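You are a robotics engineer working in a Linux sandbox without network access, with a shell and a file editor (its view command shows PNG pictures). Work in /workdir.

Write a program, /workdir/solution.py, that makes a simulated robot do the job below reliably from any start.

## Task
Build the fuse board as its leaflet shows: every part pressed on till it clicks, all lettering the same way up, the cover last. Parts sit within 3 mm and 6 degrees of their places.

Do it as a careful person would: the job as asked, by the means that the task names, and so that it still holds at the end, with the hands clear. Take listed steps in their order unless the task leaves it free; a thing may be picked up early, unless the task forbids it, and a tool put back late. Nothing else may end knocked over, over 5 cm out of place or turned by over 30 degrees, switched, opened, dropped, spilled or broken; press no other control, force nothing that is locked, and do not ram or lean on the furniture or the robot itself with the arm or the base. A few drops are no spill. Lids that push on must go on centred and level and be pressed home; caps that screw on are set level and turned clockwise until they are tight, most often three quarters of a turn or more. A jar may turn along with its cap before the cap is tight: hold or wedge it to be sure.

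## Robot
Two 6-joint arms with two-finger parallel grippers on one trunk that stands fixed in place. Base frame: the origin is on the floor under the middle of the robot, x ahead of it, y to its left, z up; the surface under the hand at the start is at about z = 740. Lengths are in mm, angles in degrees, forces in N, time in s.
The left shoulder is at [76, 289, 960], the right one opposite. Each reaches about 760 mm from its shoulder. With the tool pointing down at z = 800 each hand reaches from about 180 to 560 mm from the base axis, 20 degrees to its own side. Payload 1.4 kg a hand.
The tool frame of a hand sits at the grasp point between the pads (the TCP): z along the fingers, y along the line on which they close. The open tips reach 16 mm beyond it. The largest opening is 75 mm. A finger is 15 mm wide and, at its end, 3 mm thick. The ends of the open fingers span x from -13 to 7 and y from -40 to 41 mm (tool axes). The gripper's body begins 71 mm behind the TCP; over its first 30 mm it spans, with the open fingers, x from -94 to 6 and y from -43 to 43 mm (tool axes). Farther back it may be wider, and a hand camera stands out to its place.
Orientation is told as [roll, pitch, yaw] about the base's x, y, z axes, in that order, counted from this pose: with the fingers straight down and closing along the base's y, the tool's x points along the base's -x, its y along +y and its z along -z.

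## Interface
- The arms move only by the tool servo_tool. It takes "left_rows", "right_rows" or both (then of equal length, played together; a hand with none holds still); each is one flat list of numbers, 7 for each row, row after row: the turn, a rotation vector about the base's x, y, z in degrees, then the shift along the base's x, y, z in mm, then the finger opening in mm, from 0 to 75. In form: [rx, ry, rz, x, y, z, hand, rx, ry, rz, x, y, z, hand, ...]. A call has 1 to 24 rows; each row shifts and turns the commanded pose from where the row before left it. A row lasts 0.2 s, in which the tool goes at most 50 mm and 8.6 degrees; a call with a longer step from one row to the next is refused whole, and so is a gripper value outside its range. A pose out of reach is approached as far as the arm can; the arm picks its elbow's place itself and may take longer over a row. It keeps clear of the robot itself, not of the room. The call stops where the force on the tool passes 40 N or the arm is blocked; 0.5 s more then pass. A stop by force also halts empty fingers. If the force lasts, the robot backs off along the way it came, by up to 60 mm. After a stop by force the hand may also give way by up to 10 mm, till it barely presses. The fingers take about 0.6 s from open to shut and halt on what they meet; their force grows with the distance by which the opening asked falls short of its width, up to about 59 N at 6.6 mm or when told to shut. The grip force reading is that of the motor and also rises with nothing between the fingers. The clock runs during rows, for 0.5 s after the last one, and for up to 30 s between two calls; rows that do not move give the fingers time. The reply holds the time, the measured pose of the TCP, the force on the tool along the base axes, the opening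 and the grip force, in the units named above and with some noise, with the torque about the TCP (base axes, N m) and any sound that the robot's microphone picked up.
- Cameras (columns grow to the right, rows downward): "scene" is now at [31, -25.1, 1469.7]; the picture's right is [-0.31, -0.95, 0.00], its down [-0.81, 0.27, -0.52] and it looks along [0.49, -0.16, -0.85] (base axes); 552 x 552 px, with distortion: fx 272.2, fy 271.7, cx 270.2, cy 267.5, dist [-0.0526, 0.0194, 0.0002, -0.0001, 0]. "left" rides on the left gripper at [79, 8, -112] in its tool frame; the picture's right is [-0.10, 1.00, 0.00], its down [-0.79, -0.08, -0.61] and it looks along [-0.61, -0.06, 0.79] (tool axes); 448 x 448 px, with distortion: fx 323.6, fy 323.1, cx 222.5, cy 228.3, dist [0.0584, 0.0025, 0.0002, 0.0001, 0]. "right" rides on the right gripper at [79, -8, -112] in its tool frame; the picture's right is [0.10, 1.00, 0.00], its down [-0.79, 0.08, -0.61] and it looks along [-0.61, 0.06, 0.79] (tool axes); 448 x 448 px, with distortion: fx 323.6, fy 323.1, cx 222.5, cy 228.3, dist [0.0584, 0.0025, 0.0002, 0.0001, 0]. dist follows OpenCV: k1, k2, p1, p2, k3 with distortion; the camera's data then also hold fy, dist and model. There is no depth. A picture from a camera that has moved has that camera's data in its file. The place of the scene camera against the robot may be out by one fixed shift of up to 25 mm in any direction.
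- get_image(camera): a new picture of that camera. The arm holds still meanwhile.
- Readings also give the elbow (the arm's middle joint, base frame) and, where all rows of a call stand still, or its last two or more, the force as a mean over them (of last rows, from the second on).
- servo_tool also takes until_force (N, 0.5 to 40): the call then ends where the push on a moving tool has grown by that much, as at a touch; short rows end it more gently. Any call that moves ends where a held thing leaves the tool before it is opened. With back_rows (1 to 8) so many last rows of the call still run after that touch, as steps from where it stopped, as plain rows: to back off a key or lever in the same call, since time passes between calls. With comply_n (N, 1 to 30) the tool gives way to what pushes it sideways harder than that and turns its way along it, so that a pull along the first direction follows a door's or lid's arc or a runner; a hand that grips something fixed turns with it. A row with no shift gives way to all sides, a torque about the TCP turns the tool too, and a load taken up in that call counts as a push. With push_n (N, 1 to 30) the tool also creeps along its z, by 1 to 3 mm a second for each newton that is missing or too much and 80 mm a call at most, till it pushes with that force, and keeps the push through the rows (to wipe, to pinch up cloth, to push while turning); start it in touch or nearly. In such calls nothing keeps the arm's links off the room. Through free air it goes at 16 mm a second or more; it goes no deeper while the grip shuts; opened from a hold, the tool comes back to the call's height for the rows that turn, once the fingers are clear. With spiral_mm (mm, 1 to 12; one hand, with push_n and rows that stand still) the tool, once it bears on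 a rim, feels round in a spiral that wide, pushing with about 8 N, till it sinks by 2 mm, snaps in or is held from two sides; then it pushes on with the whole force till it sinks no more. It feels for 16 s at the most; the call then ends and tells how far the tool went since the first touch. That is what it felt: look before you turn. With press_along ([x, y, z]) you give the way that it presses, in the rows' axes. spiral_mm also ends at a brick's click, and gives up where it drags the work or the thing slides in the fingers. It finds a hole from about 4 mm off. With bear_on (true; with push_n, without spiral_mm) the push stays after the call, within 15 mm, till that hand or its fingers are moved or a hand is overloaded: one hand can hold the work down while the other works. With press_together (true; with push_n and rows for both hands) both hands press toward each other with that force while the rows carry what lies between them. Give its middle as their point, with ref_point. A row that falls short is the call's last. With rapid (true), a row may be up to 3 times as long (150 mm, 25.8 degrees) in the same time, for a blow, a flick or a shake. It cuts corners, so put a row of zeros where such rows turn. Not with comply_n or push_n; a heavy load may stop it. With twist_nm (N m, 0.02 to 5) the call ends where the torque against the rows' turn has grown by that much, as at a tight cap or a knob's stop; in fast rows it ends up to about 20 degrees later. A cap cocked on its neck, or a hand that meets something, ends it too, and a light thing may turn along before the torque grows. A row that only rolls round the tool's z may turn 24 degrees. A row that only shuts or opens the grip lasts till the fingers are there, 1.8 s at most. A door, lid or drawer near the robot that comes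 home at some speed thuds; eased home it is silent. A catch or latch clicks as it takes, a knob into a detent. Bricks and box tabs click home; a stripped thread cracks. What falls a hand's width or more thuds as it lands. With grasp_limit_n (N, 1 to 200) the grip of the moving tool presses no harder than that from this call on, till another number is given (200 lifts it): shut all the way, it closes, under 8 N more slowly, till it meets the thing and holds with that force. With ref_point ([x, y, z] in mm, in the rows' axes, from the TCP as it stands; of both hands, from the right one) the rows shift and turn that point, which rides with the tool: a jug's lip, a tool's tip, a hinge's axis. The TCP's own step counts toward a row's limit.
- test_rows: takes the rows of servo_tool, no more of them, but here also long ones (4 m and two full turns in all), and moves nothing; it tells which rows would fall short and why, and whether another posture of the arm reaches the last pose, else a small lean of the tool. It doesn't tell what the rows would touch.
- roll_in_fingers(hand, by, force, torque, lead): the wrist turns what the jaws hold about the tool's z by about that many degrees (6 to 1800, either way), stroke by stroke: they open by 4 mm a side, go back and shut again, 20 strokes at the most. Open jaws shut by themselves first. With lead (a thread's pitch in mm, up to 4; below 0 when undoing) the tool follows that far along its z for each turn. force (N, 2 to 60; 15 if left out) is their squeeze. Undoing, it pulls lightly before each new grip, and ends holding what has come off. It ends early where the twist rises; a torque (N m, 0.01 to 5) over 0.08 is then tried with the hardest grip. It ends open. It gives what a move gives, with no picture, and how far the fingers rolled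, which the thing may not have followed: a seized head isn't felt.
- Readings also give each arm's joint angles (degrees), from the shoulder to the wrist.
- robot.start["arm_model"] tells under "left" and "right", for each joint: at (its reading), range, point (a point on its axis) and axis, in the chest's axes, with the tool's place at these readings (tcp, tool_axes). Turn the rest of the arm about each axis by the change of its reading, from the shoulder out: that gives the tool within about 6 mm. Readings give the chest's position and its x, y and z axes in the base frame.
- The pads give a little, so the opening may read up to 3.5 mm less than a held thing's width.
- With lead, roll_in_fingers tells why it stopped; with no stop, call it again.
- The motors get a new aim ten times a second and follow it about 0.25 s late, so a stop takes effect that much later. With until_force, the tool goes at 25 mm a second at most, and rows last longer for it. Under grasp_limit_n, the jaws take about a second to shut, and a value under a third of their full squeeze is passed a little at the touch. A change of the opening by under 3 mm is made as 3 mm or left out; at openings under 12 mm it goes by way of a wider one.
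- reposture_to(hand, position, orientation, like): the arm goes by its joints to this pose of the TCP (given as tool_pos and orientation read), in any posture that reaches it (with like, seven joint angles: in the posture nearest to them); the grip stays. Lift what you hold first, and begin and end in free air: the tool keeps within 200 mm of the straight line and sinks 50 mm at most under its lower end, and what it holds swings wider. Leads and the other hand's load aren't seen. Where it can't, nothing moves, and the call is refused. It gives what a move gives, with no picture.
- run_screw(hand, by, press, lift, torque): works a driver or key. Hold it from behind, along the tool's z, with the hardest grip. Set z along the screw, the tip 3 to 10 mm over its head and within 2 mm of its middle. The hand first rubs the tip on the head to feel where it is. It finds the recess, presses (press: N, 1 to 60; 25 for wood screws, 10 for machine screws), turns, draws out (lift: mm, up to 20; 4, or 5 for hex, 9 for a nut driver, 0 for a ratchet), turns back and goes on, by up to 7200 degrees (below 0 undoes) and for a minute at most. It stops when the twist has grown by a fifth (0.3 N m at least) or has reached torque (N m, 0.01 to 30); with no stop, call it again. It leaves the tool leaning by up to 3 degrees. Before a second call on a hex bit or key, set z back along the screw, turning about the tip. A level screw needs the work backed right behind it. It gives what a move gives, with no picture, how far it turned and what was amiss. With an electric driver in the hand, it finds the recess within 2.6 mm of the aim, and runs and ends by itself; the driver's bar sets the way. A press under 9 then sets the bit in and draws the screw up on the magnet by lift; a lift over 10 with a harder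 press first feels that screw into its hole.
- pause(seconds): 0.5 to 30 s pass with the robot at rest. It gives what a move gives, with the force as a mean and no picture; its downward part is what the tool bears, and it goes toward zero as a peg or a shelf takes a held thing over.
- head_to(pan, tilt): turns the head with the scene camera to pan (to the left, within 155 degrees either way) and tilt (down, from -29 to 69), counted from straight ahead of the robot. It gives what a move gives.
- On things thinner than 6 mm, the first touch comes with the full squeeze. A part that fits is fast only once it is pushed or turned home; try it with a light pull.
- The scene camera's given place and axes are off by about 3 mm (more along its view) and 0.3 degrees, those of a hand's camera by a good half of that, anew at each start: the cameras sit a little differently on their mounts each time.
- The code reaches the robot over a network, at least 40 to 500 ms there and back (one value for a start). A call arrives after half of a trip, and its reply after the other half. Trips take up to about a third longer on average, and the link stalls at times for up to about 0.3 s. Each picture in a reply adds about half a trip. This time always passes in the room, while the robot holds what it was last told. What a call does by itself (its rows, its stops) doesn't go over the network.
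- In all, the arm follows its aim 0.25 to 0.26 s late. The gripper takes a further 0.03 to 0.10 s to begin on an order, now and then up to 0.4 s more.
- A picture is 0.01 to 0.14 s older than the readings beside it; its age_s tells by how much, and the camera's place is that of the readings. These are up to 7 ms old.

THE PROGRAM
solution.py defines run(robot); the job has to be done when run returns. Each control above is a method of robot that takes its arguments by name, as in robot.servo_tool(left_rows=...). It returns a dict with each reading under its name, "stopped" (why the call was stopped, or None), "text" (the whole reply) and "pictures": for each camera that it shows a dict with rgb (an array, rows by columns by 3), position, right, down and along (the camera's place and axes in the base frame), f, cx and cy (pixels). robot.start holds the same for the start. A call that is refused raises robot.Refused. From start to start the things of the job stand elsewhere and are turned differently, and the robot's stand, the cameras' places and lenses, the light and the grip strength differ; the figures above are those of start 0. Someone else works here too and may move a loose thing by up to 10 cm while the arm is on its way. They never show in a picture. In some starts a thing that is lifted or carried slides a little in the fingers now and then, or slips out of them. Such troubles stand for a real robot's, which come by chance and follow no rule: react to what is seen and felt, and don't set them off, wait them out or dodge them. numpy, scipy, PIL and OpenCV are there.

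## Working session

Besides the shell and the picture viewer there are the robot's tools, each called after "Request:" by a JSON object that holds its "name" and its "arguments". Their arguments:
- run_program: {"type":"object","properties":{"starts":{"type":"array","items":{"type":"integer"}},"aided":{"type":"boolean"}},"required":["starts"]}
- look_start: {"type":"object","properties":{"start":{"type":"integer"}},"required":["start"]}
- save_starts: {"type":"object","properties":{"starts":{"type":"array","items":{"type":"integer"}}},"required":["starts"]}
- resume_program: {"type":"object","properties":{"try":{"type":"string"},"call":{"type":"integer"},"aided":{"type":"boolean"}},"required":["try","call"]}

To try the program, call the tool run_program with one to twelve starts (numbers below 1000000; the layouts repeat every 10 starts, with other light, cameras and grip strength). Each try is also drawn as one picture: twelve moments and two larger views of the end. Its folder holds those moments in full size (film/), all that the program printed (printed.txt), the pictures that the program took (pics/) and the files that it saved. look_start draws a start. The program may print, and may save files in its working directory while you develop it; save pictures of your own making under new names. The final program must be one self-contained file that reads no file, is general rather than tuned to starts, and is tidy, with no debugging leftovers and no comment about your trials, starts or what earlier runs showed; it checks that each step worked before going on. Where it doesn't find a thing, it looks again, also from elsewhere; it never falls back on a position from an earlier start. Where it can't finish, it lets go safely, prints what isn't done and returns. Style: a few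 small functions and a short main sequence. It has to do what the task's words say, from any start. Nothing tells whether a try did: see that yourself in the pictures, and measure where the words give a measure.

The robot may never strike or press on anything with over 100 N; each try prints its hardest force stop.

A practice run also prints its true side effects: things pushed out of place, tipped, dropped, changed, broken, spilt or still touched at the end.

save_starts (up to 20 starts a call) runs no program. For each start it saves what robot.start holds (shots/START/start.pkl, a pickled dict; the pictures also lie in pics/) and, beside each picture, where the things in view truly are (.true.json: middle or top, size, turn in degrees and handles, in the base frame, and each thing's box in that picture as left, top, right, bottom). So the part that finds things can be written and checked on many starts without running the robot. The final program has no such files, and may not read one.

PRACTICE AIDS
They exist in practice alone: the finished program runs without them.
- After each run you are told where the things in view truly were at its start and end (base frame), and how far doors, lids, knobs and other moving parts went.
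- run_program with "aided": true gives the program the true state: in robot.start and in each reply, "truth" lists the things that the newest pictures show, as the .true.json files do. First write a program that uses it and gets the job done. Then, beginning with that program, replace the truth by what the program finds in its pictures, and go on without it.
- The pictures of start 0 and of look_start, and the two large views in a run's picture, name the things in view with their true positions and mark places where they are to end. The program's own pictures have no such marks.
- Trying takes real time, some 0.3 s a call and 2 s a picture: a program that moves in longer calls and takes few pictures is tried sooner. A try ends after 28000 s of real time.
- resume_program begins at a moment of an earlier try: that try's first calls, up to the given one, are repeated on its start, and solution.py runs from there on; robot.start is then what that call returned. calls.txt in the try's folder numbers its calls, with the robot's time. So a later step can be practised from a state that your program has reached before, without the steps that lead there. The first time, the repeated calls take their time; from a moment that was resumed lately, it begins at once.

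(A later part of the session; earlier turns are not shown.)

```bash
cd /workdir; wc -l src/*.py; ls; cat src/e_arm.py src/f_bench.py
```

```text
  129 src/a_geom.py
  201 src/b_model.py
  186 src/c_vision.py
  113 src/d_find.py
  183 src/d_plan.py
  153 src/e_arm.py
  135 src/f_bench.py
  100 src/g_task.py
   93 src/h_fit.py
   68 src/i_main.py
 1361 total
build.py
crop.py
dev
kin0.py
lib
m.png
m2.png
mont.py
pics
runs
shots
solution.py
src
src_036
start0
state.pkl
t.py
tools_list.py
tplan.py
from c_vision import *
from d_plan import *
# ---------------------------------------------------------------- moving an arm

PARK = {'left': pose((240, 450, 1000), rot(0, 0, 30) @ DOWN), 'right': pose((240, -450, 1000), rot(0, 0, -30) @ DOWN)}
STIFFNESS = np.radians([80e3, 83e3, 76e3, 10e3, 10e3, 10e3])
FRICTION, FRICTION_BY_REACH = np.array([.38, .25, 1.1, 1.03, 1.13, .84]), np.array([0, .0036, 0, 0, 0, 0])
LIKELY_ERROR = np.array([.3, .5, .5, 4, 2, 2, 30, 30, 30])


class Arm:
    """An arm with soft joints. Each joint is aimed past its goal by the lag that its friction causes."""

    def __init__(self, robot, side):
        self.robot, self.side, self.opening, self.held = robot, side, 75.0, None
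        self.bias, self.friction, self.moves = np.array([0, -.3, 0, -.1, 0, 0]), FRICTION, 0
        self.sightings, self.clicks, ERRORS[side] = [], 0, NO_ERROR
        self.note(robot.start)
        self.reset()

    @property
    def T(self):
        return tool_at(self.side, self.q)

    @property
    def parked(self):
        return apart(self.T, PARK[self.side])[0] < 40

    def note(self, reply):
        turn = Rotation.from_euler('xyz', reply[self.side + '_orientation'], degrees=True)
        self.reading = pose(reply[self.side + '_tool_pos'], turn.as_matrix() @ DOWN)
        self.q, self.width = joints_for(self.side, self.reading, NO_ERROR), reply[self.side + '_width']
        self.reply = self.listen(reply)

    def listen(self, reply):
        """Counts the parts that are heard to click on, less those that pop off."""
        heard = ''.join(line for line in reply['text'].splitlines() if line.startswith('heard'))
        self.clicks += heard.count('snap') - heard.count('pop')
        return reply

    def calibrate(self, shape, T):
        """Learns the arm's errors from a thing that is seen at T and must rest on the table; returns its pose anew."""
        seen, middle = inv(self.T) @ T, pose(shape.mid)
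        trust = min(1.3, shape.size / 110) * np.array([70, 70, 70, .5])
        self.sightings = self.sightings[-14:] + [(self.q, seen @ middle, (shape.settled(T) @ middle)[2], trust)]
        ahead = pose(SHOULDER[self.side] + (290, 0, 0), DOWN)
        home = joints_for(self.side, ahead, NO_ERROR)

        def misfit(error):
            off = [((tool_at(self.side, q, error) @ U)[2] - rest) * weight for q, U, rest, weight in self.sightings]
            return np.r_[np.ravel(off), error / LIKELY_ERROR, (tool_at(self.side, home, error) - ahead)[:3, 3] / (2, 2, 4)]

        ERRORS[self.side] = least_squares(misfit, ERRORS[self.side], loss='soft_l1', f_scale=2, x_scale=LIKELY_ERROR, ftol=.01).x
        return self.T @ seen

    def reset(self):
        """Makes the commanded pose known by sending the arm to where it is."""
        self.aim = self.q
        self.note(self.robot.reposture_to(hand=self.side, position=list(self.reply[self.side + '_tool_pos']),
                                          orientation=list(self.reply[self.side + '_orientation'])))

    def send(self, aims, free=False):
        """Runs the command through joint angles and returns what was told. In free air a stop is a trouble."""
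        rows, told, aims = [], '', np.clip(aims, LOW + .5, HIGH - .5)
        for A, B in itertools.pairwise(tool_at(self.side, q, NO_ERROR) for q in [self.aim, *aims]):
            count = int(max(np.divide(apart(A, B), (48, 8.3)))) + 1
            rows += [[*rotvec(B[:3, :3] @ A[:3, :3].T) / count, *(B - A)[:3, 3] / count, self.opening]] * count
        for first in range(0, len(rows), 24):
            self.note(self.robot.servo_tool(**{self.side + '_rows': np.ravel(rows[first:first + 24]).tolist()}))
            told += self.reply['text']
            if self.reply['stopped']:
                self.aim = self.q
                if free or 'left the tool' in told:
                    raise Trouble(f'the {self.side} arm {self.reply["stopped"]}')
                return told
            if 'out of reach' in told:
                self.reset()
                raise Trouble(f'the {self.side} arm fell short')
        self.aim = aims[-1]
        return told

    def torque_shift(self, q, force, point):
        """How far to aim the joints past their angles to push with a force at a point."""
        frames = np.array(chain(self.side, q)[:6])
        axes = np.einsum('ijk,ik->ij', frames[:, :3, :3], AXES) * SENSE[self.side][:, None]
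        return np.cross(axes, point - frames[:, :3, 3]) @ force / STIFFNESS

    def lag(self, q, way):
        """How far the joints trail their aims when they turn the given ways."""
        tool = tool_at(self.side, q)
        reach = norm((backed(tool, 100)[:3, 3] - SHOULDER[self.side])[:2])
        lag = self.bias + way * (self.friction + reach * FRICTION_BY_REACH)
        if self.held:
            thing, T = self.held
            lag += self.torque_shift(q, thing.kind.weight * UP, apply(tool @ T, thing.shape.mid))
        return lag

    def follow(self, path, free=True):
        """Moves the joints along a path; in free air the lags are learnt from where they end."""
        at, aim, aims, way, run = self.q, self.aim, [], np.zeros(6), np.zeros(6)
        for q in path:
            moving = abs(q - at) > .06
            turning = moving & (np.sign(q - at) != way)
            way, run = np.where(moving, np.sign(q - at), way), run * ~turning + abs(q - at) * moving
            if not aims:
                aims.append(np.where(turning, at + self.lag(at, .8 * way), aim))
            at, aim = np.where(moving, q, at), np.where(moving, q + self.lag(q, way), aim)
            aims.append(aim)
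        told = self.send(aims + [aim], free)
        if free:
            self.moves += 1
            miss = np.clip(at - self.q, -1, 1) * np.minimum(1, run) * max(.15, 1 / (self.moves + 2))
            self.bias, self.friction = self.bias + miss, self.friction + miss * way / 3
        return told

    def straight(self, T, step):
        count = int(max(np.divide(apart(self.T, T), (step, step / 3)))) + 1
        path = joints_for(self.side, np.array([between(self.T, T, k / count) for k in range(1, count + 1)]))
        if not ((LOW < path) & (path < HIGH)).all():
            raise Trouble(f'the {self.side} arm does not reach there')
        return path

    def line(self, T, step=10, free=True):
        return self.follow(self.straight(T, step), free)

    def travel(self, T, ground):
        """Goes to a pose by the lowest way that clears the things on the table."""
        points = hand_points(self.opening)
        if self.held:
            points = np.vstack([points, apply(self.held[1], self.held[0].shape.rim)])
        self.follow(route(self.side, self.T, T, points, ground))

    def grip(self, opening):
        self.opening = opening
        return self.send([self.aim] * 2)

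    def press(self, point, sideways=0):
        """Pushes down at a point, harder and harder; tells whether something clicked."""
        q = self.q
        for force in range(9, 40, 3):
            told = self.follow([q + self.torque_shift(q, sideways - force * UP, point)], False)
            if 'snap' in told or self.reply['stopped']:
                break
        return 'snap' in told

    def relax(self):
        """Stops pushing, and stays."""
        return self.send([self.q + self.lag(self.q, 0)])

    def look(self):
        view = View(self.listen(self.robot.get_image(camera=self.side))['pictures'][self.side], self.reading, self.width)
        view.T = self.T @ inv(self.reading) @ view.T
        return view
from d_find import *
from e_arm import *
# ---------------------------------------------------------------- keeping track of the table

SPOTS = MAP_START + CELL * np.stack(np.indices(MAP_SIZE), -1)


class Bench:
    """The robot, and what it knows of the things on the table."""

    def __init__(self, robot):
        self.robot, self.arms = robot, {side: Arm(robot, side) for side in SIDES}
        self.back, self.steps, self.things, self.clicks_due = BACK, list(STEPS), [], 0
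        self.floor, self.shift, self.sightings, self.pan = np.full(MAP_SIZE, OFF), np.zeros(3), [], -15

    @property
    def board(self):
        for thing in self.things:
            if thing.kind is self.back:
                return thing
        raise Trouble('the back is not found')

    @property
    def loose(self):
        """How many of the parts on the board have not clicked."""
        return max(0, self.clicks_due - sum(arm.clicks for arm in self.arms.values()))

    def missing(self):
        return Counter([LEAFLET, self.back, *(kind for kind, _ in self.steps)]) - Counter(t.kind for t in self.things)

    def add(self, kind):
        """Makes the part of the next step one with the board."""
        board, self.clicks_due, kind.dislike = self.board, self.clicks_due + 1, 0 * kind.dislike
        self.back = Kind('board', board.shape.boxes + shifted(kind.shape.boxes, self.steps.pop(0)[1]), 3)
        self.things = [Thing(self.back, board.T) if t is board else t for t in self.things]

    def ground(self, *without):
        return Ground([t for t in self.things if t not in without], self.floor)

    def park(self, *sides):
        for arm in (self.arms[side] for side in sides):
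            if not arm.parked:
                arm.travel(PARK[arm.side], self.ground())

    def arm(self, side):
        """An arm to work with; the other one is taken out of its way."""
        self.park(*set(SIDES) - {side})
        if self.arms[side].parked:
            self.arms[side].reset()
        return self.arms[side]

    def overview(self):
        self.park(*SIDES)
        self.robot.head_to(pan=self.pan, tilt=55)
        view = View(self.robot.get_image(camera='scene')['pictures']['scene'])
        view.T[:3, 3] += self.shift
        return Paint(view)

    def track(self, paint):
        """Follows the known things in a picture from the head, and returns those that it does not show."""
        lost = []
        for thing in self.things:
            score, T = paint.slide(thing.shape, thing.T, 24, 30)
            if score > (.2 if thing.kind in BARS else .4):
                thing.T = T
                paint.claim(thing.shape, T)
            else:
                lost.append(thing)
        return lost

    def chart(self, paint):
        """Maps the table's top, and the clutter on it that no known thing explains."""
        top = paint.top()
        odd = top * ~paint.table * ~paint.shaded * (1 - cv2.dilate(paint.taken, np.ones((7, 7))))
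        kinds = top + cv2.morphologyEx(odd, cv2.MORPH_OPEN, np.ones((4, 4)))
        self.floor = paint.view.at(kinds, paint.view.project(pose((0, 0, TABLE)), np.pad(SPOTS, ((0, 0), (0, 0), (0, 1)))))

    def calibrate(self, paint, thing):
        """Shifts the head camera so that it sees things where the hands' cameras do."""
        eye = paint.view.T[:3, 3]
        eye -= self.shift
        score, T = paint.slide(thing.shape, thing.T, 40, 30)
        if score > .5:
            ray = unit(apply(T, thing.shape.mid) - eye)
            self.sightings.append((np.eye(3) - np.outer(ray, ray), thing.middle - eye))
            self.shift = np.linalg.solve(sum(across for across, _ in self.sightings) + .2 * np.eye(3),
                                         sum(across @ way for across, way in self.sightings))
        eye += self.shift

    def inspect(self, spot, kinds, distance):
        """What a hand's camera makes out at a spot, from a second side if need be; None if nothing."""
        ground = self.ground()
        views = viewpoints(np.r_[spot, TABLE + 25], distance, ground)
        for side, tool in views[:1] + [v for v in views if apart(v[1], views[0][1])[1] > 60][:1]:
            arm = self.arm(side)
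            arm.travel(tool, ground)
            score, T, kind = identify(Paint(arm.look()), kinds, spot, 35, [t for t in self.things if t.kind in SMALL])
            if score > (.37 if kind in BARS else .42):
                return Thing(kind, kind.shape.settled(arm.calibrate(kind.shape, T)))

    def search(self, paint, lost):
        """Finds what is missing: the head's picture tells where to look, a hand's camera what lies there."""
        for kind in [kind for kind in self.missing() if kind not in SMALL]:
            score, T = find(paint, kind)
            if score < .45:
                continue
            self.things.append(Thing(kind, T))
            if kind is not LEAFLET:
                self.chart(paint)
                self.calibrate(paint, self.inspect(self.things[-1].spot, [kind], 170) or self.things[-1])
                self.things[-1].T = T = paint.slide(kind.shape, T, 30, 30)[1]
            paint.claim(kind.shape, T)
        self.chart(paint)
        for _ in range(sum(self.missing().values()) + 4):
            spots = blobs(paint) or [lost.pop().spot for _ in lost[:1]]
            if not self.missing() or not spots:
                break
            thing = self.inspect(spots[0], SMALL, 110)
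            if thing:
                self.calibrate(paint, thing)
                self.things.append(thing)
                paint.claim(thing.shape, paint.slide(thing.shape, thing.T, 20, 30)[1])
            if not thing or norm(thing.spot - spots[0]) > 35:
                paint.claim(MARKER, pose((*spots[0], TABLE + 25)))

    def survey(self):
        """Brings the knowledge of the table up to date."""
        paint = self.overview()
        lost = self.track(paint)
        self.things = [t for t in self.things if t not in lost]
        if self.missing():
            self.search(paint, [t for t in lost if t.kind in SMALL])
            paint = self.overview()
            self.track(paint)
        self.chart(paint)
```

```bash
cd /workdir; cat src/g_task.py
```

```text
from f_bench import *
# ---------------------------------------------------------------- picking up and putting down

HALF_TURN = pose(R=rot(0, 0, 180))


def widening(view, shape, guess, frame, tries, others):
    """The best match of a shape; each try (doubt, span) is made only if the ones before were poor."""
    fits = []
    for doubt, span in tries:
        fits.append(match(view, shape, Guess(guess, frame, doubt), span, others))
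        if fits[-1][0] > .47:
            break
    return ranked(fits)[0]


def locate(arm, view, thing, T):
    """The pose of a thing near T as the hand's camera shows it."""
    others = [(arm.held[0].shape, arm.T @ arm.held[1])] if arm.held else []
    tries = (np.repeat((4, 1.2), 3), 10), (np.repeat((10, 2.5), 3), 40)
    score, T = widening(view, thing.shape, T, pose(arm.T[:3, 3]), tries, others)
    if score < .25:
        raise Trouble(f'the {thing.kind.name} is not where it should be')
    return T


def gauge(arm, view, others=()):
    """Measures how the held thing sits between the fingers."""
    thing, T = arm.held
    tries = ((1.5, .7, 1.5, .7, 1.5, .7), 8), ((4, 1.5, 4, .7, 4, .7), 18)
    score, T = widening(view, thing.shape, arm.T @ T, arm.T, tries, others)
    if score > .25:
        arm.held = thing, inv(arm.T) @ T
    return score


def recognise(bench, arm, thing):
    """The pose of the thing before the hand; what is known of it is put right if it is not as expected."""
    paint, others = Paint(arm.look()), [t for t in bench.things if t is not thing]
    score, T, kind = judge(paint, thing.kind, Guess(thing.T, pose(arm.T[:3, 3]), (10, 10, 10, 2.5, 2.5, 4)), 40)
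    afresh = identify(paint, SMALL if kind in SMALL else [kind], Thing(kind, T).spot if score > .3 else thing.spot, 25, others)
    score, T, kind = ranked([(score + .04, T, kind), afresh])[0]
    if score > .4:
        T = arm.calibrate(kind.shape, T)
        if kind in (*BARS, COVER) and apart(T, thing.T)[1] > 90:
            T = T @ HALF_TURN
        if kind is thing.kind and max(np.divide(apart(T, thing.T), (30, 14))) < 1:
            return T
        others.append(Thing(kind, kind.shape.settled(T)))
    bench.things = others
    raise Trouble(f'the {thing.kind.name} is not as expected')


def line_up(arm, thing, T, tool):
    """Brings the hand in line with a pose in the thing's frame, a little short of it; returns the thing's pose."""
    for _ in range(4):
        arm.line(backed(T @ tool, 33))
        T = locate(arm, arm.look(), thing, T)
        if norm((inv(arm.T) @ T @ tool)[:2, 3] * (.7, 1)) < 3:
            break
    return T


def pick(bench, thing, side, grasp):
    arm = bench.arm(side)
    arm.opening = grasp.opening
    arm.travel(backed(thing.T @ grasp.T, LOOK_FROM), bench.ground())
    T = line_up(arm, thing, recognise(bench, arm, thing), grasp.T)
    arm.line(T @ grasp.T, 5, free=False)
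    miss = inv(arm.T) @ T @ grasp.T
    arm.grip(0)
    if abs(arm.width - grasp.width + 1) > 3.5:
        thing.kind.shun(grasp)
        raise Trouble(f'the grip on the {thing.kind.name} failed')
    bench.things.remove(thing)
    arm.held = thing, pose(miss[:3, 3] * (1, 0, 1), rot(0, rotvec(miss[:3, :3])[1], 0)) @ inv(grasp.T)
    arm.follow(joints_for(side, lifted(side, arm.T, 30)))
    gauge(arm, arm.look())
    return arm


def let_go(arm, opening):
    arm.held = None
    arm.relax()
    arm.grip(min(75, opening))
    arm.line(backed(arm.T, 35), free=False)


def put_down(bench, arm, goal):
    arm.travel(raised(goal @ inv(arm.held[1]), 25), bench.ground())
    gauge(arm, arm.look())
    thing, held = arm.held
    tool = goal @ inv(held)
    for depth in range(-3, 45, 5):
        arm.line(raised(tool, -depth), 7, free=False)
        if arm.T[2, 3] > tool[2, 3] - depth + 5:
            break
    thing.T = thing.shape.settled(arm.T @ held)
    bench.things.append(thing)
    let_go(arm, arm.width + 16)
```

```bash
cd /workdir; cat src/h_fit.py src/i_main.py
```

```text
from g_task import *
# ---------------------------------------------------------------- fitting a part

# Ways into a seat: shift along the board's x, y, z; lean about its x, y; push along its x, y, z. The part comes down
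# leaning and beside its place, slides till its low edge meets the seat's wall, and straightens.
BAR_WAY = [(-2.5, 2.5, 13, 12, 3, 0, 0, 0), (-2.5, 2.5, 6, 12, 3, 0, 0, 0), (.6, -.3, 5, 12, 3, .6, -.6, -.5),
           (.5, -.4, 1.5, 3, 0, .4, -.4, -2), (0, 0, 1.5, 0, 0, 0, 0, -4)]
HOOK = [(0, .5, 3.5, 5, 1, -.7, 1, -.4), (0, .3, 1.5, 0, .5, -.7, .8, -2), (0, 0, 1.5, 0, 0, -.7, 0, -5)]
MAIN_WAY = [(3, -2.5, 24, 5, 0, 0, 0, 0), (3, -2.5, 10, 5, 1, 0, 0, 0), (0, -2.5, 4.5, 5, 1, 0, 0, 0), *HOOK]
MODULE_WAY = [(6, 0, 24, 0, 1.5, 0, 0, 0), (0, 0, 23, 0, 1.5, -.5, 0, 0), (0, -2.5, 10, 5, 1.5, -.5, 0, 0),
              (0, -2.5, 4.5, 5, 1, -.5, 0, 0), *HOOK]
COVER_WAY = [(2, -3, 31, 5, 1.5, 0, 0, 0), (2, -3, 16, 5, 1.5, 0, 0, -.5), (-.6, .6, 15, 5, 1.5, -1.5, 1.5, -1),
             (-.5, .5, 11, 0, 0, -1, 1, -2), (0, 0, 1.5, 0, 0, 0, 0, -4)]
WAYS = {NEUTRAL: BAR_WAY, EARTH: BAR_WAY, MAIN: MAIN_WAY, COVER: COVER_WAY}


class Fit:
    """The way of a held part into its seat on the board."""

    def __init__(self, bench, arm, goal):
        self.arm, self.board, self.kind = arm, bench.board, arm.held[0].kind
        self.seat, self.T = inv(self.board.T) @ goal, self.board.T
        self.way = np.array(WAYS.get(self.kind, MODULE_WAY), float)

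    def tool(self, x, y, z, *lean):
        """The tool's pose with the part shifted from its seat, and leaning."""
        part = nudged(self.seat, (x, y, z, *lean, 0), self.seat[:3, 3] + 45 * UP * (self.kind is COVER))
        return self.T @ part @ inv(self.arm.held[1])

    def look(self):
        """Finds board and part anew; returns the part's shift from its seat in the board's axes."""
        view = self.arm.look()
        self.T = locate(self.arm, view, self.board, self.T)
        gauge(self.arm, view, [(self.board.shape, self.T)])
        return (inv(self.T) @ self.arm.T @ self.arm.held[1] - self.seat)[:3, 3]

    def slide(self):
        """Goes the way into the seat; tells whether that made the part click."""
        path, side = [], self.arm.side
        point = (self.tool(0, 0, 0, 0, 0) if self.kind is COVER else self.T @ self.seat)[:3, 3]
        for step in (step for a, b in itertools.pairwise(self.way) for step in np.linspace(a, b, 5)[1:]):
            q = joints_for(side, self.tool(*step[:5]))
            path.append(q + self.arm.torque_shift(q, self.T[:3, :3] @ step[5:], point))
        return 'snap' in self.arm.follow(path, False)

    def press(self):
        """Presses the part till it clicks. The cover is held too far from its middle for that, and is pressed later."""
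        return self.kind is COVER or self.arm.press((self.T @ self.seat)[:3, 3], self.T[:3, :2] @ self.way[-1, 5:7])


def insert(bench, arm, goal):
    fit, ground = Fit(bench, arm, goal), bench.ground()
    start = fit.way[0, :5]
    above = start + (0, 0, max(10, 8 - ground.clearance(apply(goal, arm.held[0].shape.rim), 16) - start[2]), 0, 0)
    arm.travel(fit.tool(*above), ground)
    fit.look()
    arm.line(fit.tool(*above))
    for _ in range(4):
        arm.line(fit.tool(*start))
        fit.look()
        if fit.slide() or fit.look()[2] < 4.4 and fit.press():
            bench.add(fit.kind)
            let_go(arm, arm.width + (7 if fit.kind in BARS else 12))
            return True
        arm.relax()
        arm.line(raised(arm.T, start[2] - 5), 5, False)


def press_home(bench, kind, seat):
    """Presses with the fingertips on a part that lies in its place: on a nose, or on both sides of the cover's window."""
    spot, opening = ((0, 0, 47), 64) if kind is COVER else ((0, 6, 66), 0)
    board, point = bench.board, np.add(seat, spot)
    tools = {lean: backed(pose(point, rot(0, lean[0], 0) @ rot(0, 0, lean[1]) @ DOWN), 17)
             for lean in itertools.product(range(-24, 25, 6), (0, 180))}
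    side, lean = max(itertools.product(SIDES, tools), key=lambda way: min(
        15, *leeway(way[0], np.array([backed(board.T @ tools[way[1]], k) for k in (0, 50)]))) - abs(way[1][0]) / 3)
    arm = bench.arm(side)
    arm.opening = opening
    arm.travel(backed(board.T @ tools[lean], 50), bench.ground())
    T = line_up(arm, board, locate(arm, arm.look(), board, board.T), tools[lean])
    arm.line(raised(T @ tools[lean], -3), 5, free=False)
    arm.press(apply(T, point))
    let_go(arm, opening)


def fasten(bench):
    """Presses the parts on the rail and the cover again, the last one first, while a click is owed."""
    for kind, seat in STEPS[len(BARS):len(STEPS) - len(bench.steps)][::-1]:
        if bench.loose:
            press_home(bench, kind, seat)
    if bench.loose and not bench.steps:
        raise Trouble('the cover does not click')
    bench.clicks_due -= bench.loose
from h_fit import *
# ---------------------------------------------------------------- the job

MOVES_PER_PART = 12


def next_move(bench, kind, seat):
    """The best move toward fitting a part of this kind; if none can be taken, one that makes room."""
    parts = [t for t in bench.things if t.kind is kind]
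    moves = [plan_fit(t, bench.ground(t), bench.board, seat) for t in parts]
    if not any(np.isfinite(m.cost) for m in moves):
        beside = [t for t in bench.things if t.kind in SMALL and any(0 < norm(t.spot - p.spot) < 150 for p in parts)]
        moves = [plan_aside(t, bench.ground(t)) for t in beside
                 if any(np.isfinite(plan_fit(p, bench.ground(p, t), bench.board, seat).cost) for p in parts)]
    moves = [m for m in moves if np.isfinite(m.cost)]
    if not moves:
        raise Trouble(f'no way is found to take the {kind.name}')
    return min(moves, key=lambda m: m.cost)


def work(bench):
    """Looks at the table and makes one move."""
    bench.survey()
    if bench.loose:
        return fasten(bench)
    kind, seat = bench.steps[0]
    if not any(t.kind is kind for t in bench.things):
        raise Trouble(f'the {kind.name} is not found')
    move = bench.back is BACK and plan_back(bench.board, bench.ground(bench.board)) or next_move(bench, kind, seat)
    arm = pick(bench, move.thing, move.side, move.grasp)
    if not move.final:
        put_down(bench, arm, move.goal)
    elif insert(bench, arm, move.goal):
        fasten(bench)
    else:
        kind.shun(move.grasp)
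        raise Trouble(f'the {kind.name} does not click')


def recover(bench):
    """Puts what is still held back where it came from, and frees the hands."""
    for arm in bench.arms.values():
        if arm.held and arm.width > 2:
            put_down(bench, arm, arm.held[0].T)
        elif arm.opening == 0:
            let_go(arm, arm.width + 16)


def attempt(action, bench):
    """Does something, and tells whether that went without trouble."""
    try:
        recover(bench)
        action(bench)
        return True
    except Trouble as trouble:
        print(trouble)


def run(robot):
    bench, moves = Bench(robot), Counter()
    while (bench.steps or bench.loose) and moves[len(bench.steps)] < MOVES_PER_PART:
        moves[len(bench.steps)] += 1
        attempt(work, bench)
    any(attempt(lambda bench: bench.park(*SIDES), bench) for _ in range(3))
    if bench.steps:
        print('Not fitted: ' + ', '.join(kind.name for kind, _ in bench.steps))
    else:
        print('Not every part was heard to click.' if bench.loose else 'The fuse board is built.')
```

```bash
cd /workdir; cat src/a_geom.py src/b_model.py
```

```text
"""Builds the fuse board.

The head camera finds the things on the table. A planner chooses grasps and, where a part lies on its
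side or too far off, places to put it down on the way. Each grasp and each fit is steered by matching
a model of the thing to the hand camera's picture. A part is hooked into its place and pressed till it clicks.
"""
import itertools
from collections import Counter, namedtuple

import cv2
import numpy as np
from numpy.linalg import inv, norm
from scipy.optimize import least_squares
from scipy.spatial.transform import Rotation

TABLE = 740.0
UP = np.array([0, 0, 1.0])


class Trouble(Exception):
    """A step did not work; look again and try anew."""


# ---------------------------------------------------------------- poses (4 x 4, mm and degrees)

def rot(*vector):
    return Rotation.from_rotvec(vector, degrees=True).as_matrix()


def rotvec(R):
    return Rotation.from_matrix(R).as_rotvec(degrees=True)


def pose(place=(0, 0, 0), R=np.eye(3)):
    T = np.eye(4)
    T[:3, :3], T[:3, 3] = R, place
    return T


def apply(T, points):
    return points @ np.swapaxes(T[..., :3, :3], -1, -2) + (T[:3, 3] if T.ndim == 2 else T[..., None, :3, 3])


def unit(v):
    return v / np.maximum(norm(v, axis=-1, keepdims=True), 1e-9)


def raised(T, height):
    return pose((0, 0, height)) @ T


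def backed(tool, way):
    return tool @ pose((0, 0, -way))


def nudged(T, change, about):
    """T shifted by change[:3] and turned by change[3:] about a point."""
    R = rot(*change[3:])
    return pose(about - R @ about + change[:3], R) @ T


def apart(A, B):
    return norm(B[:3, 3] - A[:3, 3]), norm(rotvec(B[:3, :3] @ A[:3, :3].T))


def between(A, B, share):
    turn = rotvec(B[:3, :3] @ A[:3, :3].T)
    return pose(A[:3, 3] + share * (B[:3, 3] - A[:3, 3]), rot(*share * turn) @ A[:3, :3])


# ---------------------------------------------------------------- the arms' kinematics

DOWN = np.diag([-1.0, 1, -1])
SHOULDER = {'left': np.array([60, 300, 960.0]), 'right': np.array([60, -300, 960.0])}
SENSE = {'left': np.array([-1, 1, 1, 1, -1, -1]), 'right': np.ones(6)}
ZERO = np.array([0, 0, 90, 90, 90, 0])
LOW, HIGH = np.array([-148, -88, 2, -88, 2, -118]), np.array([173, 118, 175, 88, 178, 118])
AXES = np.array([(0, 0, 1), (0, 1, 0), (0, 1, 0), (0, 1, 0), (-1, 0, 0), (0, 0, -1)])
LINKS = [(0, 0, 0), (20, 0, 0), (0, 0, 264), (245, 0, 60), (0, 0, -74), (0, 0, 0)]
STAND_CORNER = (162, 440, 853)
HAND_BALLS = np.array([(85, 0, -120, 21), (-44, 0, -170, 45), (-44, 0, -87, 54), (-73, 47, -61, 27), (-73, -47, -61, 27),
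                       (-13, 24, -37, 45), (-13, -24, -37, 45)], float)
WRIST = np.array([-44, 0, -166.3])

# How far each arm's joints (6 angles) and shoulder (a shift) truly stand from their readings; learnt on the job.
NO_ERROR = np.zeros(9)
ERRORS = {'left': NO_ERROR, 'right': NO_ERROR}


def chain(side, q, error=None):
    """The frames of the six joints and of the tool."""
    error = ERRORS[side] if error is None else error
    turns = Rotation.from_rotvec(AXES * ((q + error[:6] - ZERO) * SENSE[side])[:, None], degrees=True).as_matrix()
    frames = [pose(SHOULDER[side] + error[6:])]
    for link, turn in zip(LINKS, turns):
        frames.append(frames[-1] @ pose(link, turn))
    return frames[1:] + [frames[-1] @ pose(-DOWN @ WRIST, DOWN)]


def tool_at(side, q, error=None):
    return chain(side, q, error)[-1]


def joints_for(side, T, error=None):
    """Joint angles for tool poses; nan where they are out of reach."""
    R, error = T[..., :3, :3], ERRORS[side] if error is None else error
    x, y, z = np.moveaxis(T[..., :3, 3] + R @ WRIST - SHOULDER[side] - error[6:], -1, 0)
    swing = np.arctan2(y, x)
    c, s, M = np.cos(swing)[..., None], np.sin(swing)[..., None], R @ DOWN
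    out, across = c * M[..., 0, :] + s * M[..., 1, :], c * M[..., 1, :] - s * M[..., 0, :]
    pitch = np.arctan2(out[..., 2], M[..., 2, 2])
    r, z = np.hypot(x, y) - 20 + 74 * np.sin(pitch), z + 74 * np.cos(pitch)
    upper, fore = 264, np.hypot(245, 60)
    bend = (r * r + z * z - upper ** 2 - fore ** 2) / (2 * upper * fore)
    bend = np.arccos(np.where(abs(bend) <= 1, bend, np.nan))
    shoulder = np.arctan2(r, z) - np.arctan2(fore * np.sin(bend), upper + fore * np.cos(bend))
    elbow = bend - np.arctan2(245, 60)
    angles = [swing, shoulder, elbow, pitch - shoulder - elbow,
              np.arcsin(np.clip(across[..., 2], -1, 1)), -np.arctan2(across[..., 0], across[..., 1])]
    return ZERO + SENSE[side] * np.degrees(np.stack(angles, -1)) - error[:6]


def leeway(side, T):
    """Roughly the degrees left to a joint's limit, to the stretched elbow or to the robot's own stand."""
    q, balls = joints_for(side, T), apply(T, HAND_BALLS[:, :3])
    balls[..., 1] = abs(balls[..., 1])
    stand = np.minimum(norm(np.maximum(0, balls - STAND_CORNER), axis=-1), norm(balls[..., :2] - (60, 300), axis=-1) - 45)
    room = np.min([(q - LOW).min(-1), (HIGH - q).min(-1), (q[..., 2] - 22) / 2, (stand - HAND_BALLS[:, 3]).min(-1) / 4], 0)
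    return np.where(np.isnan(room), -99, room)
from a_geom import *
# ---------------------------------------------------------------- models of the things and of the hand

# Log brightness, greenness and warmth, counted from the table's.
COLOURS = dict(table=(0, 0, 0), white=(.4, -.095, 0), back=(-.05, -.11, -.035), rail=(0, -.07, .06),
               black=(-.9, -.1, -.01), grey=(-.25, -.1, -.03), yellow=(0, .22, .5), blue=(-.35, -.14, -.4),
               green=(-.3, .38, -.05), red=(-.45, -.45, .4), brass=(-.1, .1, .38))
NAMES, TINTS = list(COLOURS), np.array(list(COLOURS.values()))
CORNERS = np.array(list(itertools.product((0, 1), repeat=3)))


def box(x, y, z, colour, mirror=''):
    """Boxes from three ranges (a number n stands for -n to n), with their mirror images."""
    spans = np.array([(-s, s) if np.isscalar(s) else s for s in (x, y, z)], float)
    signs = itertools.product(*[(1, -1) if a in mirror else (1,) for a in 'xyz'])
    return [(np.sort(spans * np.array(s)[:, None]), colour) for s in signs]


def shifted(boxes, by):
    return [(spans + np.array(by)[:, None], colour) for spans, colour in boxes]


def spread(low, high, step):
    counts = np.maximum(1, np.round((high - low) / step)).astype(int)
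    ticks = [a + (b - a) * (np.arange(n) + .5) / n for a, b, n in zip(low, high, counts)]
    return np.stack(np.meshgrid(*ticks), -1).reshape(-1, len(low))


def edge_points(low, high, step):
    """Points on a box's edges: each with the edge's direction and the way out of the box."""
    for along, corner in itertools.product(range(3), CORNERS):
        if corner[along] == 0 and high[along] - low[along] >= 4 and (corner | (high - low > .3)).all():
            way, start = np.eye(3)[along], np.where(corner, high, low)
            for p in spread(start + way, start + way * (high[along] - low[along] - 1), step):
                yield p, way, (2 * corner - 1) * (1 - way)


class Shape:
    """A thing's form and colours, made of boxes."""

    def __init__(self, boxes, step):
        self.boxes = boxes
        self.low, self.high = np.array([b[0] for b in boxes]).transpose(2, 0, 1)
        self.colour = np.array([NAMES.index(b[1]) for b in boxes])
        self.bounds = np.array([self.low.min(0), self.high.max(0)])
        self.mid, self.size = self.bounds.mean(0), norm(np.ptp(self.bounds, axis=0))
        self.corners = np.where(CORNERS, self.high[:, None], self.low[:, None])
        edges = np.array([e for lo, hi in zip(self.low, self.high) for e in edge_points(lo, hi, step)])
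        self.points, self.ways, _ = edges[~self.holds(edges[:, 0], -.3)].transpose(1, 0, 2)
        self.rim = np.array([e[0] for e in edge_points(*self.bounds, 20)] + list(np.where(CORNERS, *self.bounds)))

    def holds(self, points, grown=0.0):
        points = points[..., None, :]
        return ((points > self.low - grown) & (points < self.high + grown)).all(-1).any(-1)

    def cast(self, T, rays, shrunk=0.0):
        """Distance, colour and normal where rays from the origin meet the shape at T."""
        eye, ways = inv(T)[:3, 3], rays @ T[:3, :3]
        rate = (1 / np.where(abs(ways) < 1e-9, 1e-9, ways)).T.astype(np.float32)[:, :, None]
        a, b = ((side - eye).T.astype(np.float32)[:, None] * rate for side in (self.low + shrunk, self.high - shrunk))
        near = np.minimum(a, b)
        far = near.max(0)
        far[(far > np.maximum(a, b).min(0)) | (far < 0)] = np.inf
        ray, first = np.arange(len(rays)), far.argmin(1)
        face = near[:, ray, first].argmax(0)
        return far[ray, first], self.colour[first], T[:3, :3].T[face] * -np.sign(rate[face, ray])

    def resting(self, rest, spots, yaws):
        """Poses with the face that `rest` turns down on the table and the middle over the spots."""
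        T = np.tile(np.eye(4), (len(spots), 1, 1))
        T[:, :3, :3] = Rotation.from_rotvec(np.outer(yaws, (0, 0, 1)), degrees=True).as_matrix() @ rest
        T[:, :2, 3] = spots - T[:, :2, :3] @ self.mid
        T[:, 2, 3] = TABLE - (self.corners @ rest[2]).min()
        return T

    def settled(self, T):
        """The resting pose nearest to T."""
        up = np.round(T[2, :3] / abs(T[2, :3]).max() * .51)
        rest = Rotation.align_vectors([(0, 0, 1), (1, 0, 0)], [up, np.roll(up, 1)])[0].as_matrix()
        return self.resting(rest, apply(T, self.mid)[None, :2], [rotvec(T[:3, :3] @ rest.T)[2]])[0]


def back_boxes():
    holder = box(31.4, (6.6, 9.4), (4, 9.6), 'back', 'y') + box((28.7, 31.4), 9.4, (4, 9.6), 'back', 'x')
    lines = [b for x in (-54, -18, 0, 18, 36, 54, 72) for b in shifted(box(.6, (4.4, 8.5), .05, 'grey', 'y'), (x, -54.1, 4.15))]
    return (box(109, 81, (0, 4), 'back') + box((104, 109), 81, (0, 12), 'back', 'x') + box(109, (76, 81), (0, 12), 'back', 'y')
            + box((102.5, 106), 77.2, (4, 17.3), 'back', 'x') + box(106, (74.4, 77.2), (4, 17.3), 'back', 'y')
            + box((91, 98), 19.4, (4, 23.6), 'back', 'x') + box(91, 12.7, (4, 4.3), 'rail')
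            + box(91, (12.7, 17.6), (4, 10.5), 'rail', 'y') + box(89.8, (-62.6, -45.6), (4, 4.1), 'white') + lines
            + shifted(holder, (-45, 60, 0)) + shifted(holder, (45, 60, 0)))


def module_boxes(width, colour):
    x = width / 2
    return (box(x, 41, (5, 44), 'white') + box(x, (18, 41), (0, 5), 'white', 'y') + box(x, 22.5, (44, 66), 'white')
            + box(x - 2.7, (-15.5, -3.6), (66, 69), colour) + box(x - 3, (-17.6, -12.7), (69, 76), colour)
            + box(x - 2, (14.2, 20.2), (66, 66.2), colour))


def bar_boxes(colour):
    screws = [b for x in (4.2, 12.7, 21.1) for b in box((x - 2.6, x + 2.6), 2.6, (28, 28.4), 'rail', 'x')]
    return box(28, 6, (0, 20), colour) + box(25.9, 3.5, (20, 28), 'brass') + screws


def cover_boxes():
    return (box(109, (23.2, 81), (44.5, 47), 'white', 'y') + box((90.4, 109), 81, (44.5, 47), 'white', 'x')
            + box(109, (78.5, 81), (0, 47), 'white', 'y') + box((106.5, 109), 81, (0, 47), 'white', 'x')
            + box(29.2, (50.5, 55.6), (47, 63), 'grey', 'y') + box((99.6, 104.6), 21.3, (47, 63), 'grey', 'x'))


def leaflet_boxes():
    return [b for k in range(10) for b in box(210, (30 * k, 30 * k + 30), (0, 3), 'white')]


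# A finger's sections from tip to root: z, x from, x to, thickness (tool axes).
FINGER = [(17, -6, 6, 3), (11, -10, 6, 4), (5, -14, 7, 5), (-8, -22, 7, 7), (-26, -36, 7, 13), (-46, -52, 7, 21),
          (-66, -66, 7, 30)]
CAMERA = np.array([79, 0, -112])
BODY = np.vstack([np.stack(np.meshgrid(*ticks), -1).reshape(-1, 3) for ticks in (
    [(-94, 6), range(-45, 46, 18), (-71,)], [(-74, -54, -34, -14), (-45, 45), (-71,)], [(-94, -44, 6), (-45, 0, 45), (-101,)],
    [(-84, -4), (-36, 0, 36), (-135,)], [(70, 88), (-18, 0, 18), (-107,)])])


def finger_points(opening):
    """The corners of the fingers' sections: finger, section, corner, xyz."""
    return np.array([[[(x, k * (opening / 2 + y), z) for x in (x0, x1) for y in (0, thick)]
                      for z, x0, x1, thick in FINGER] for k in (-1, 1)], float)


def hand_points(opening):
    return np.vstack([finger_points(opening).reshape(-1, 3), BODY])


class Grasp:
    """A tool pose in a thing's frame, with the fingertips at `centre`."""

    def __init__(self, shape, hold, angle, flip):
        centre, axis, self.width, self.cost = hold
        self.axis, self.angle = axis, angle
        R = {'x': rot(0, 0, 90), 'y': np.eye(3), 'z': rot(-90, 0, 0)}[axis] @ rot(0, angle, 0) @ rot(0, 0, flip) @ DOWN
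        way, tips = R[:, 2], apply(pose(centre, R), np.array([(-6, 0, 6), (6, 0, 6)]))
        beyond = (tips - np.where(way > 0, shape.bounds[1] - 2, shape.bounds[0] + 2)) / np.where(abs(way) > .48, way, np.inf)
        self.T = backed(pose(centre, R), 11 + max(0, beyond.max()))
        self.opening = min(75, self.width + 16)
        self.points = apply(self.T, hand_points(self.opening))
        self.clear = not shape.holds(self.points, 1).any()


class Kind:
    """A sort of thing: its shape, its weight, the faces it may rest on and the ways to hold it."""

    def __init__(self, name, boxes, step, weight=0, rests=((0, 0, 0),), holds=(), yaws=range(0, 360, 15)):
        self.name, self.shape, self.weight, self.yaws = name, Shape(boxes, step), weight, yaws
        self.rests = [rot(*r) for r in rests]
        every = [Grasp(self.shape, h, a, f) for h in holds for a in np.arange(-150, 151, 7.5) for f in (0, 180)]
        self.grasps = [g for g in every if g.clear]
        self.dislike = np.zeros(len(self.grasps))

    def shun(self, grasp):
        """Makes a grasp that failed, and its like, dearer."""
        self.dislike += [1.5 * (apart(other.T, grasp.T)[1] < 20) for other in self.grasps]


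def module(name, width, colour):
    holds = [((width / 9, 0, 57), 'y', 45, 0), ((5, 0, 60), 'y', 45, 1), ((0, 0, 54), 'x', width, .6), ((0, 33, 22), 'z', 44, 2), ((0, -33, 22), 'z', 44, 2),
             ((0, 28, 32), 'x', width, 1.5), ((0, -28, 32), 'x', width, 1.5)]
    return Kind(name, module_boxes(width, colour), 2, width / 18, [(0, 0, 0), (0, -90, 0), (0, 90, 0)], holds)


def bar(name, colour):
    holds = [((0, 0, 15), 'x', 56, 0), ((0, 0, 18.5), 'x', 56, 1), ((0, 0, 15), 'y', 12, 0), ((0, 0, 14.2), 'z', 28.4, 1)]
    return Kind(name, bar_boxes(colour), 1.5, .5, [(0, 0, 0), (90, 0, 0)], holds)


BACK = Kind('back', back_boxes(), 4, 2.5, holds=[((0, 0, 11.6), 'y', 35, 0)])
COVER = Kind('cover', cover_boxes(), 4, 1.5, holds=[((0, y, 56), 'y', 5, 0) for y in (-53, 53)], yaws=range(0, 180, 10))
LEAFLET = Kind('leaflet', leaflet_boxes(), 12, rests=[(61, 0, 0)], yaws=range(-130, -49, 10))
NEUTRAL, EARTH = bar('blue neutral bar', 'blue'), bar('green earth bar', 'green')
MAIN, FAULT = module('main isolator', 35.6, 'red'), module('fault current breaker', 35.6, 'grey')
B25, B20, B16, B6 = (module(c + ' breaker', 17.6, c) for c in ('yellow', 'blue', 'black', 'green'))

BARS, BREAKERS = (NEUTRAL, EARTH), (B25, B20, B16, B6)
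SMALL = (MAIN, FAULT, *BREAKERS, *BARS)

# The leaflet's steps: each part and its place in the back's frame (x along the rail, y toward the holders).
STEPS = [(NEUTRAL, (-45, 60, 4)), (EARTH, (45, 60, 4)), (MAIN, (-72, 0, 5.3)), (FAULT, (-36, 0, 5.3)),
         (B25, (-9, 0, 5.3)), (B20, (9, 0, 5.3)), (B16, (27, 0, 5.3)), (B16, (45, 0, 5.3)),
         (B6, (63, 0, 5.3)), (B6, (81, 0, 5.3)), (COVER, (0, 0, 12))]


class Thing:
    def __init__(self, kind, T):
        self.kind, self.shape, self.T = kind, kind.shape, T

    @property
    def middle(self):
        return apply(self.T, self.shape.mid)

    @property
    def spot(self):
        return self.middle[:2]
```

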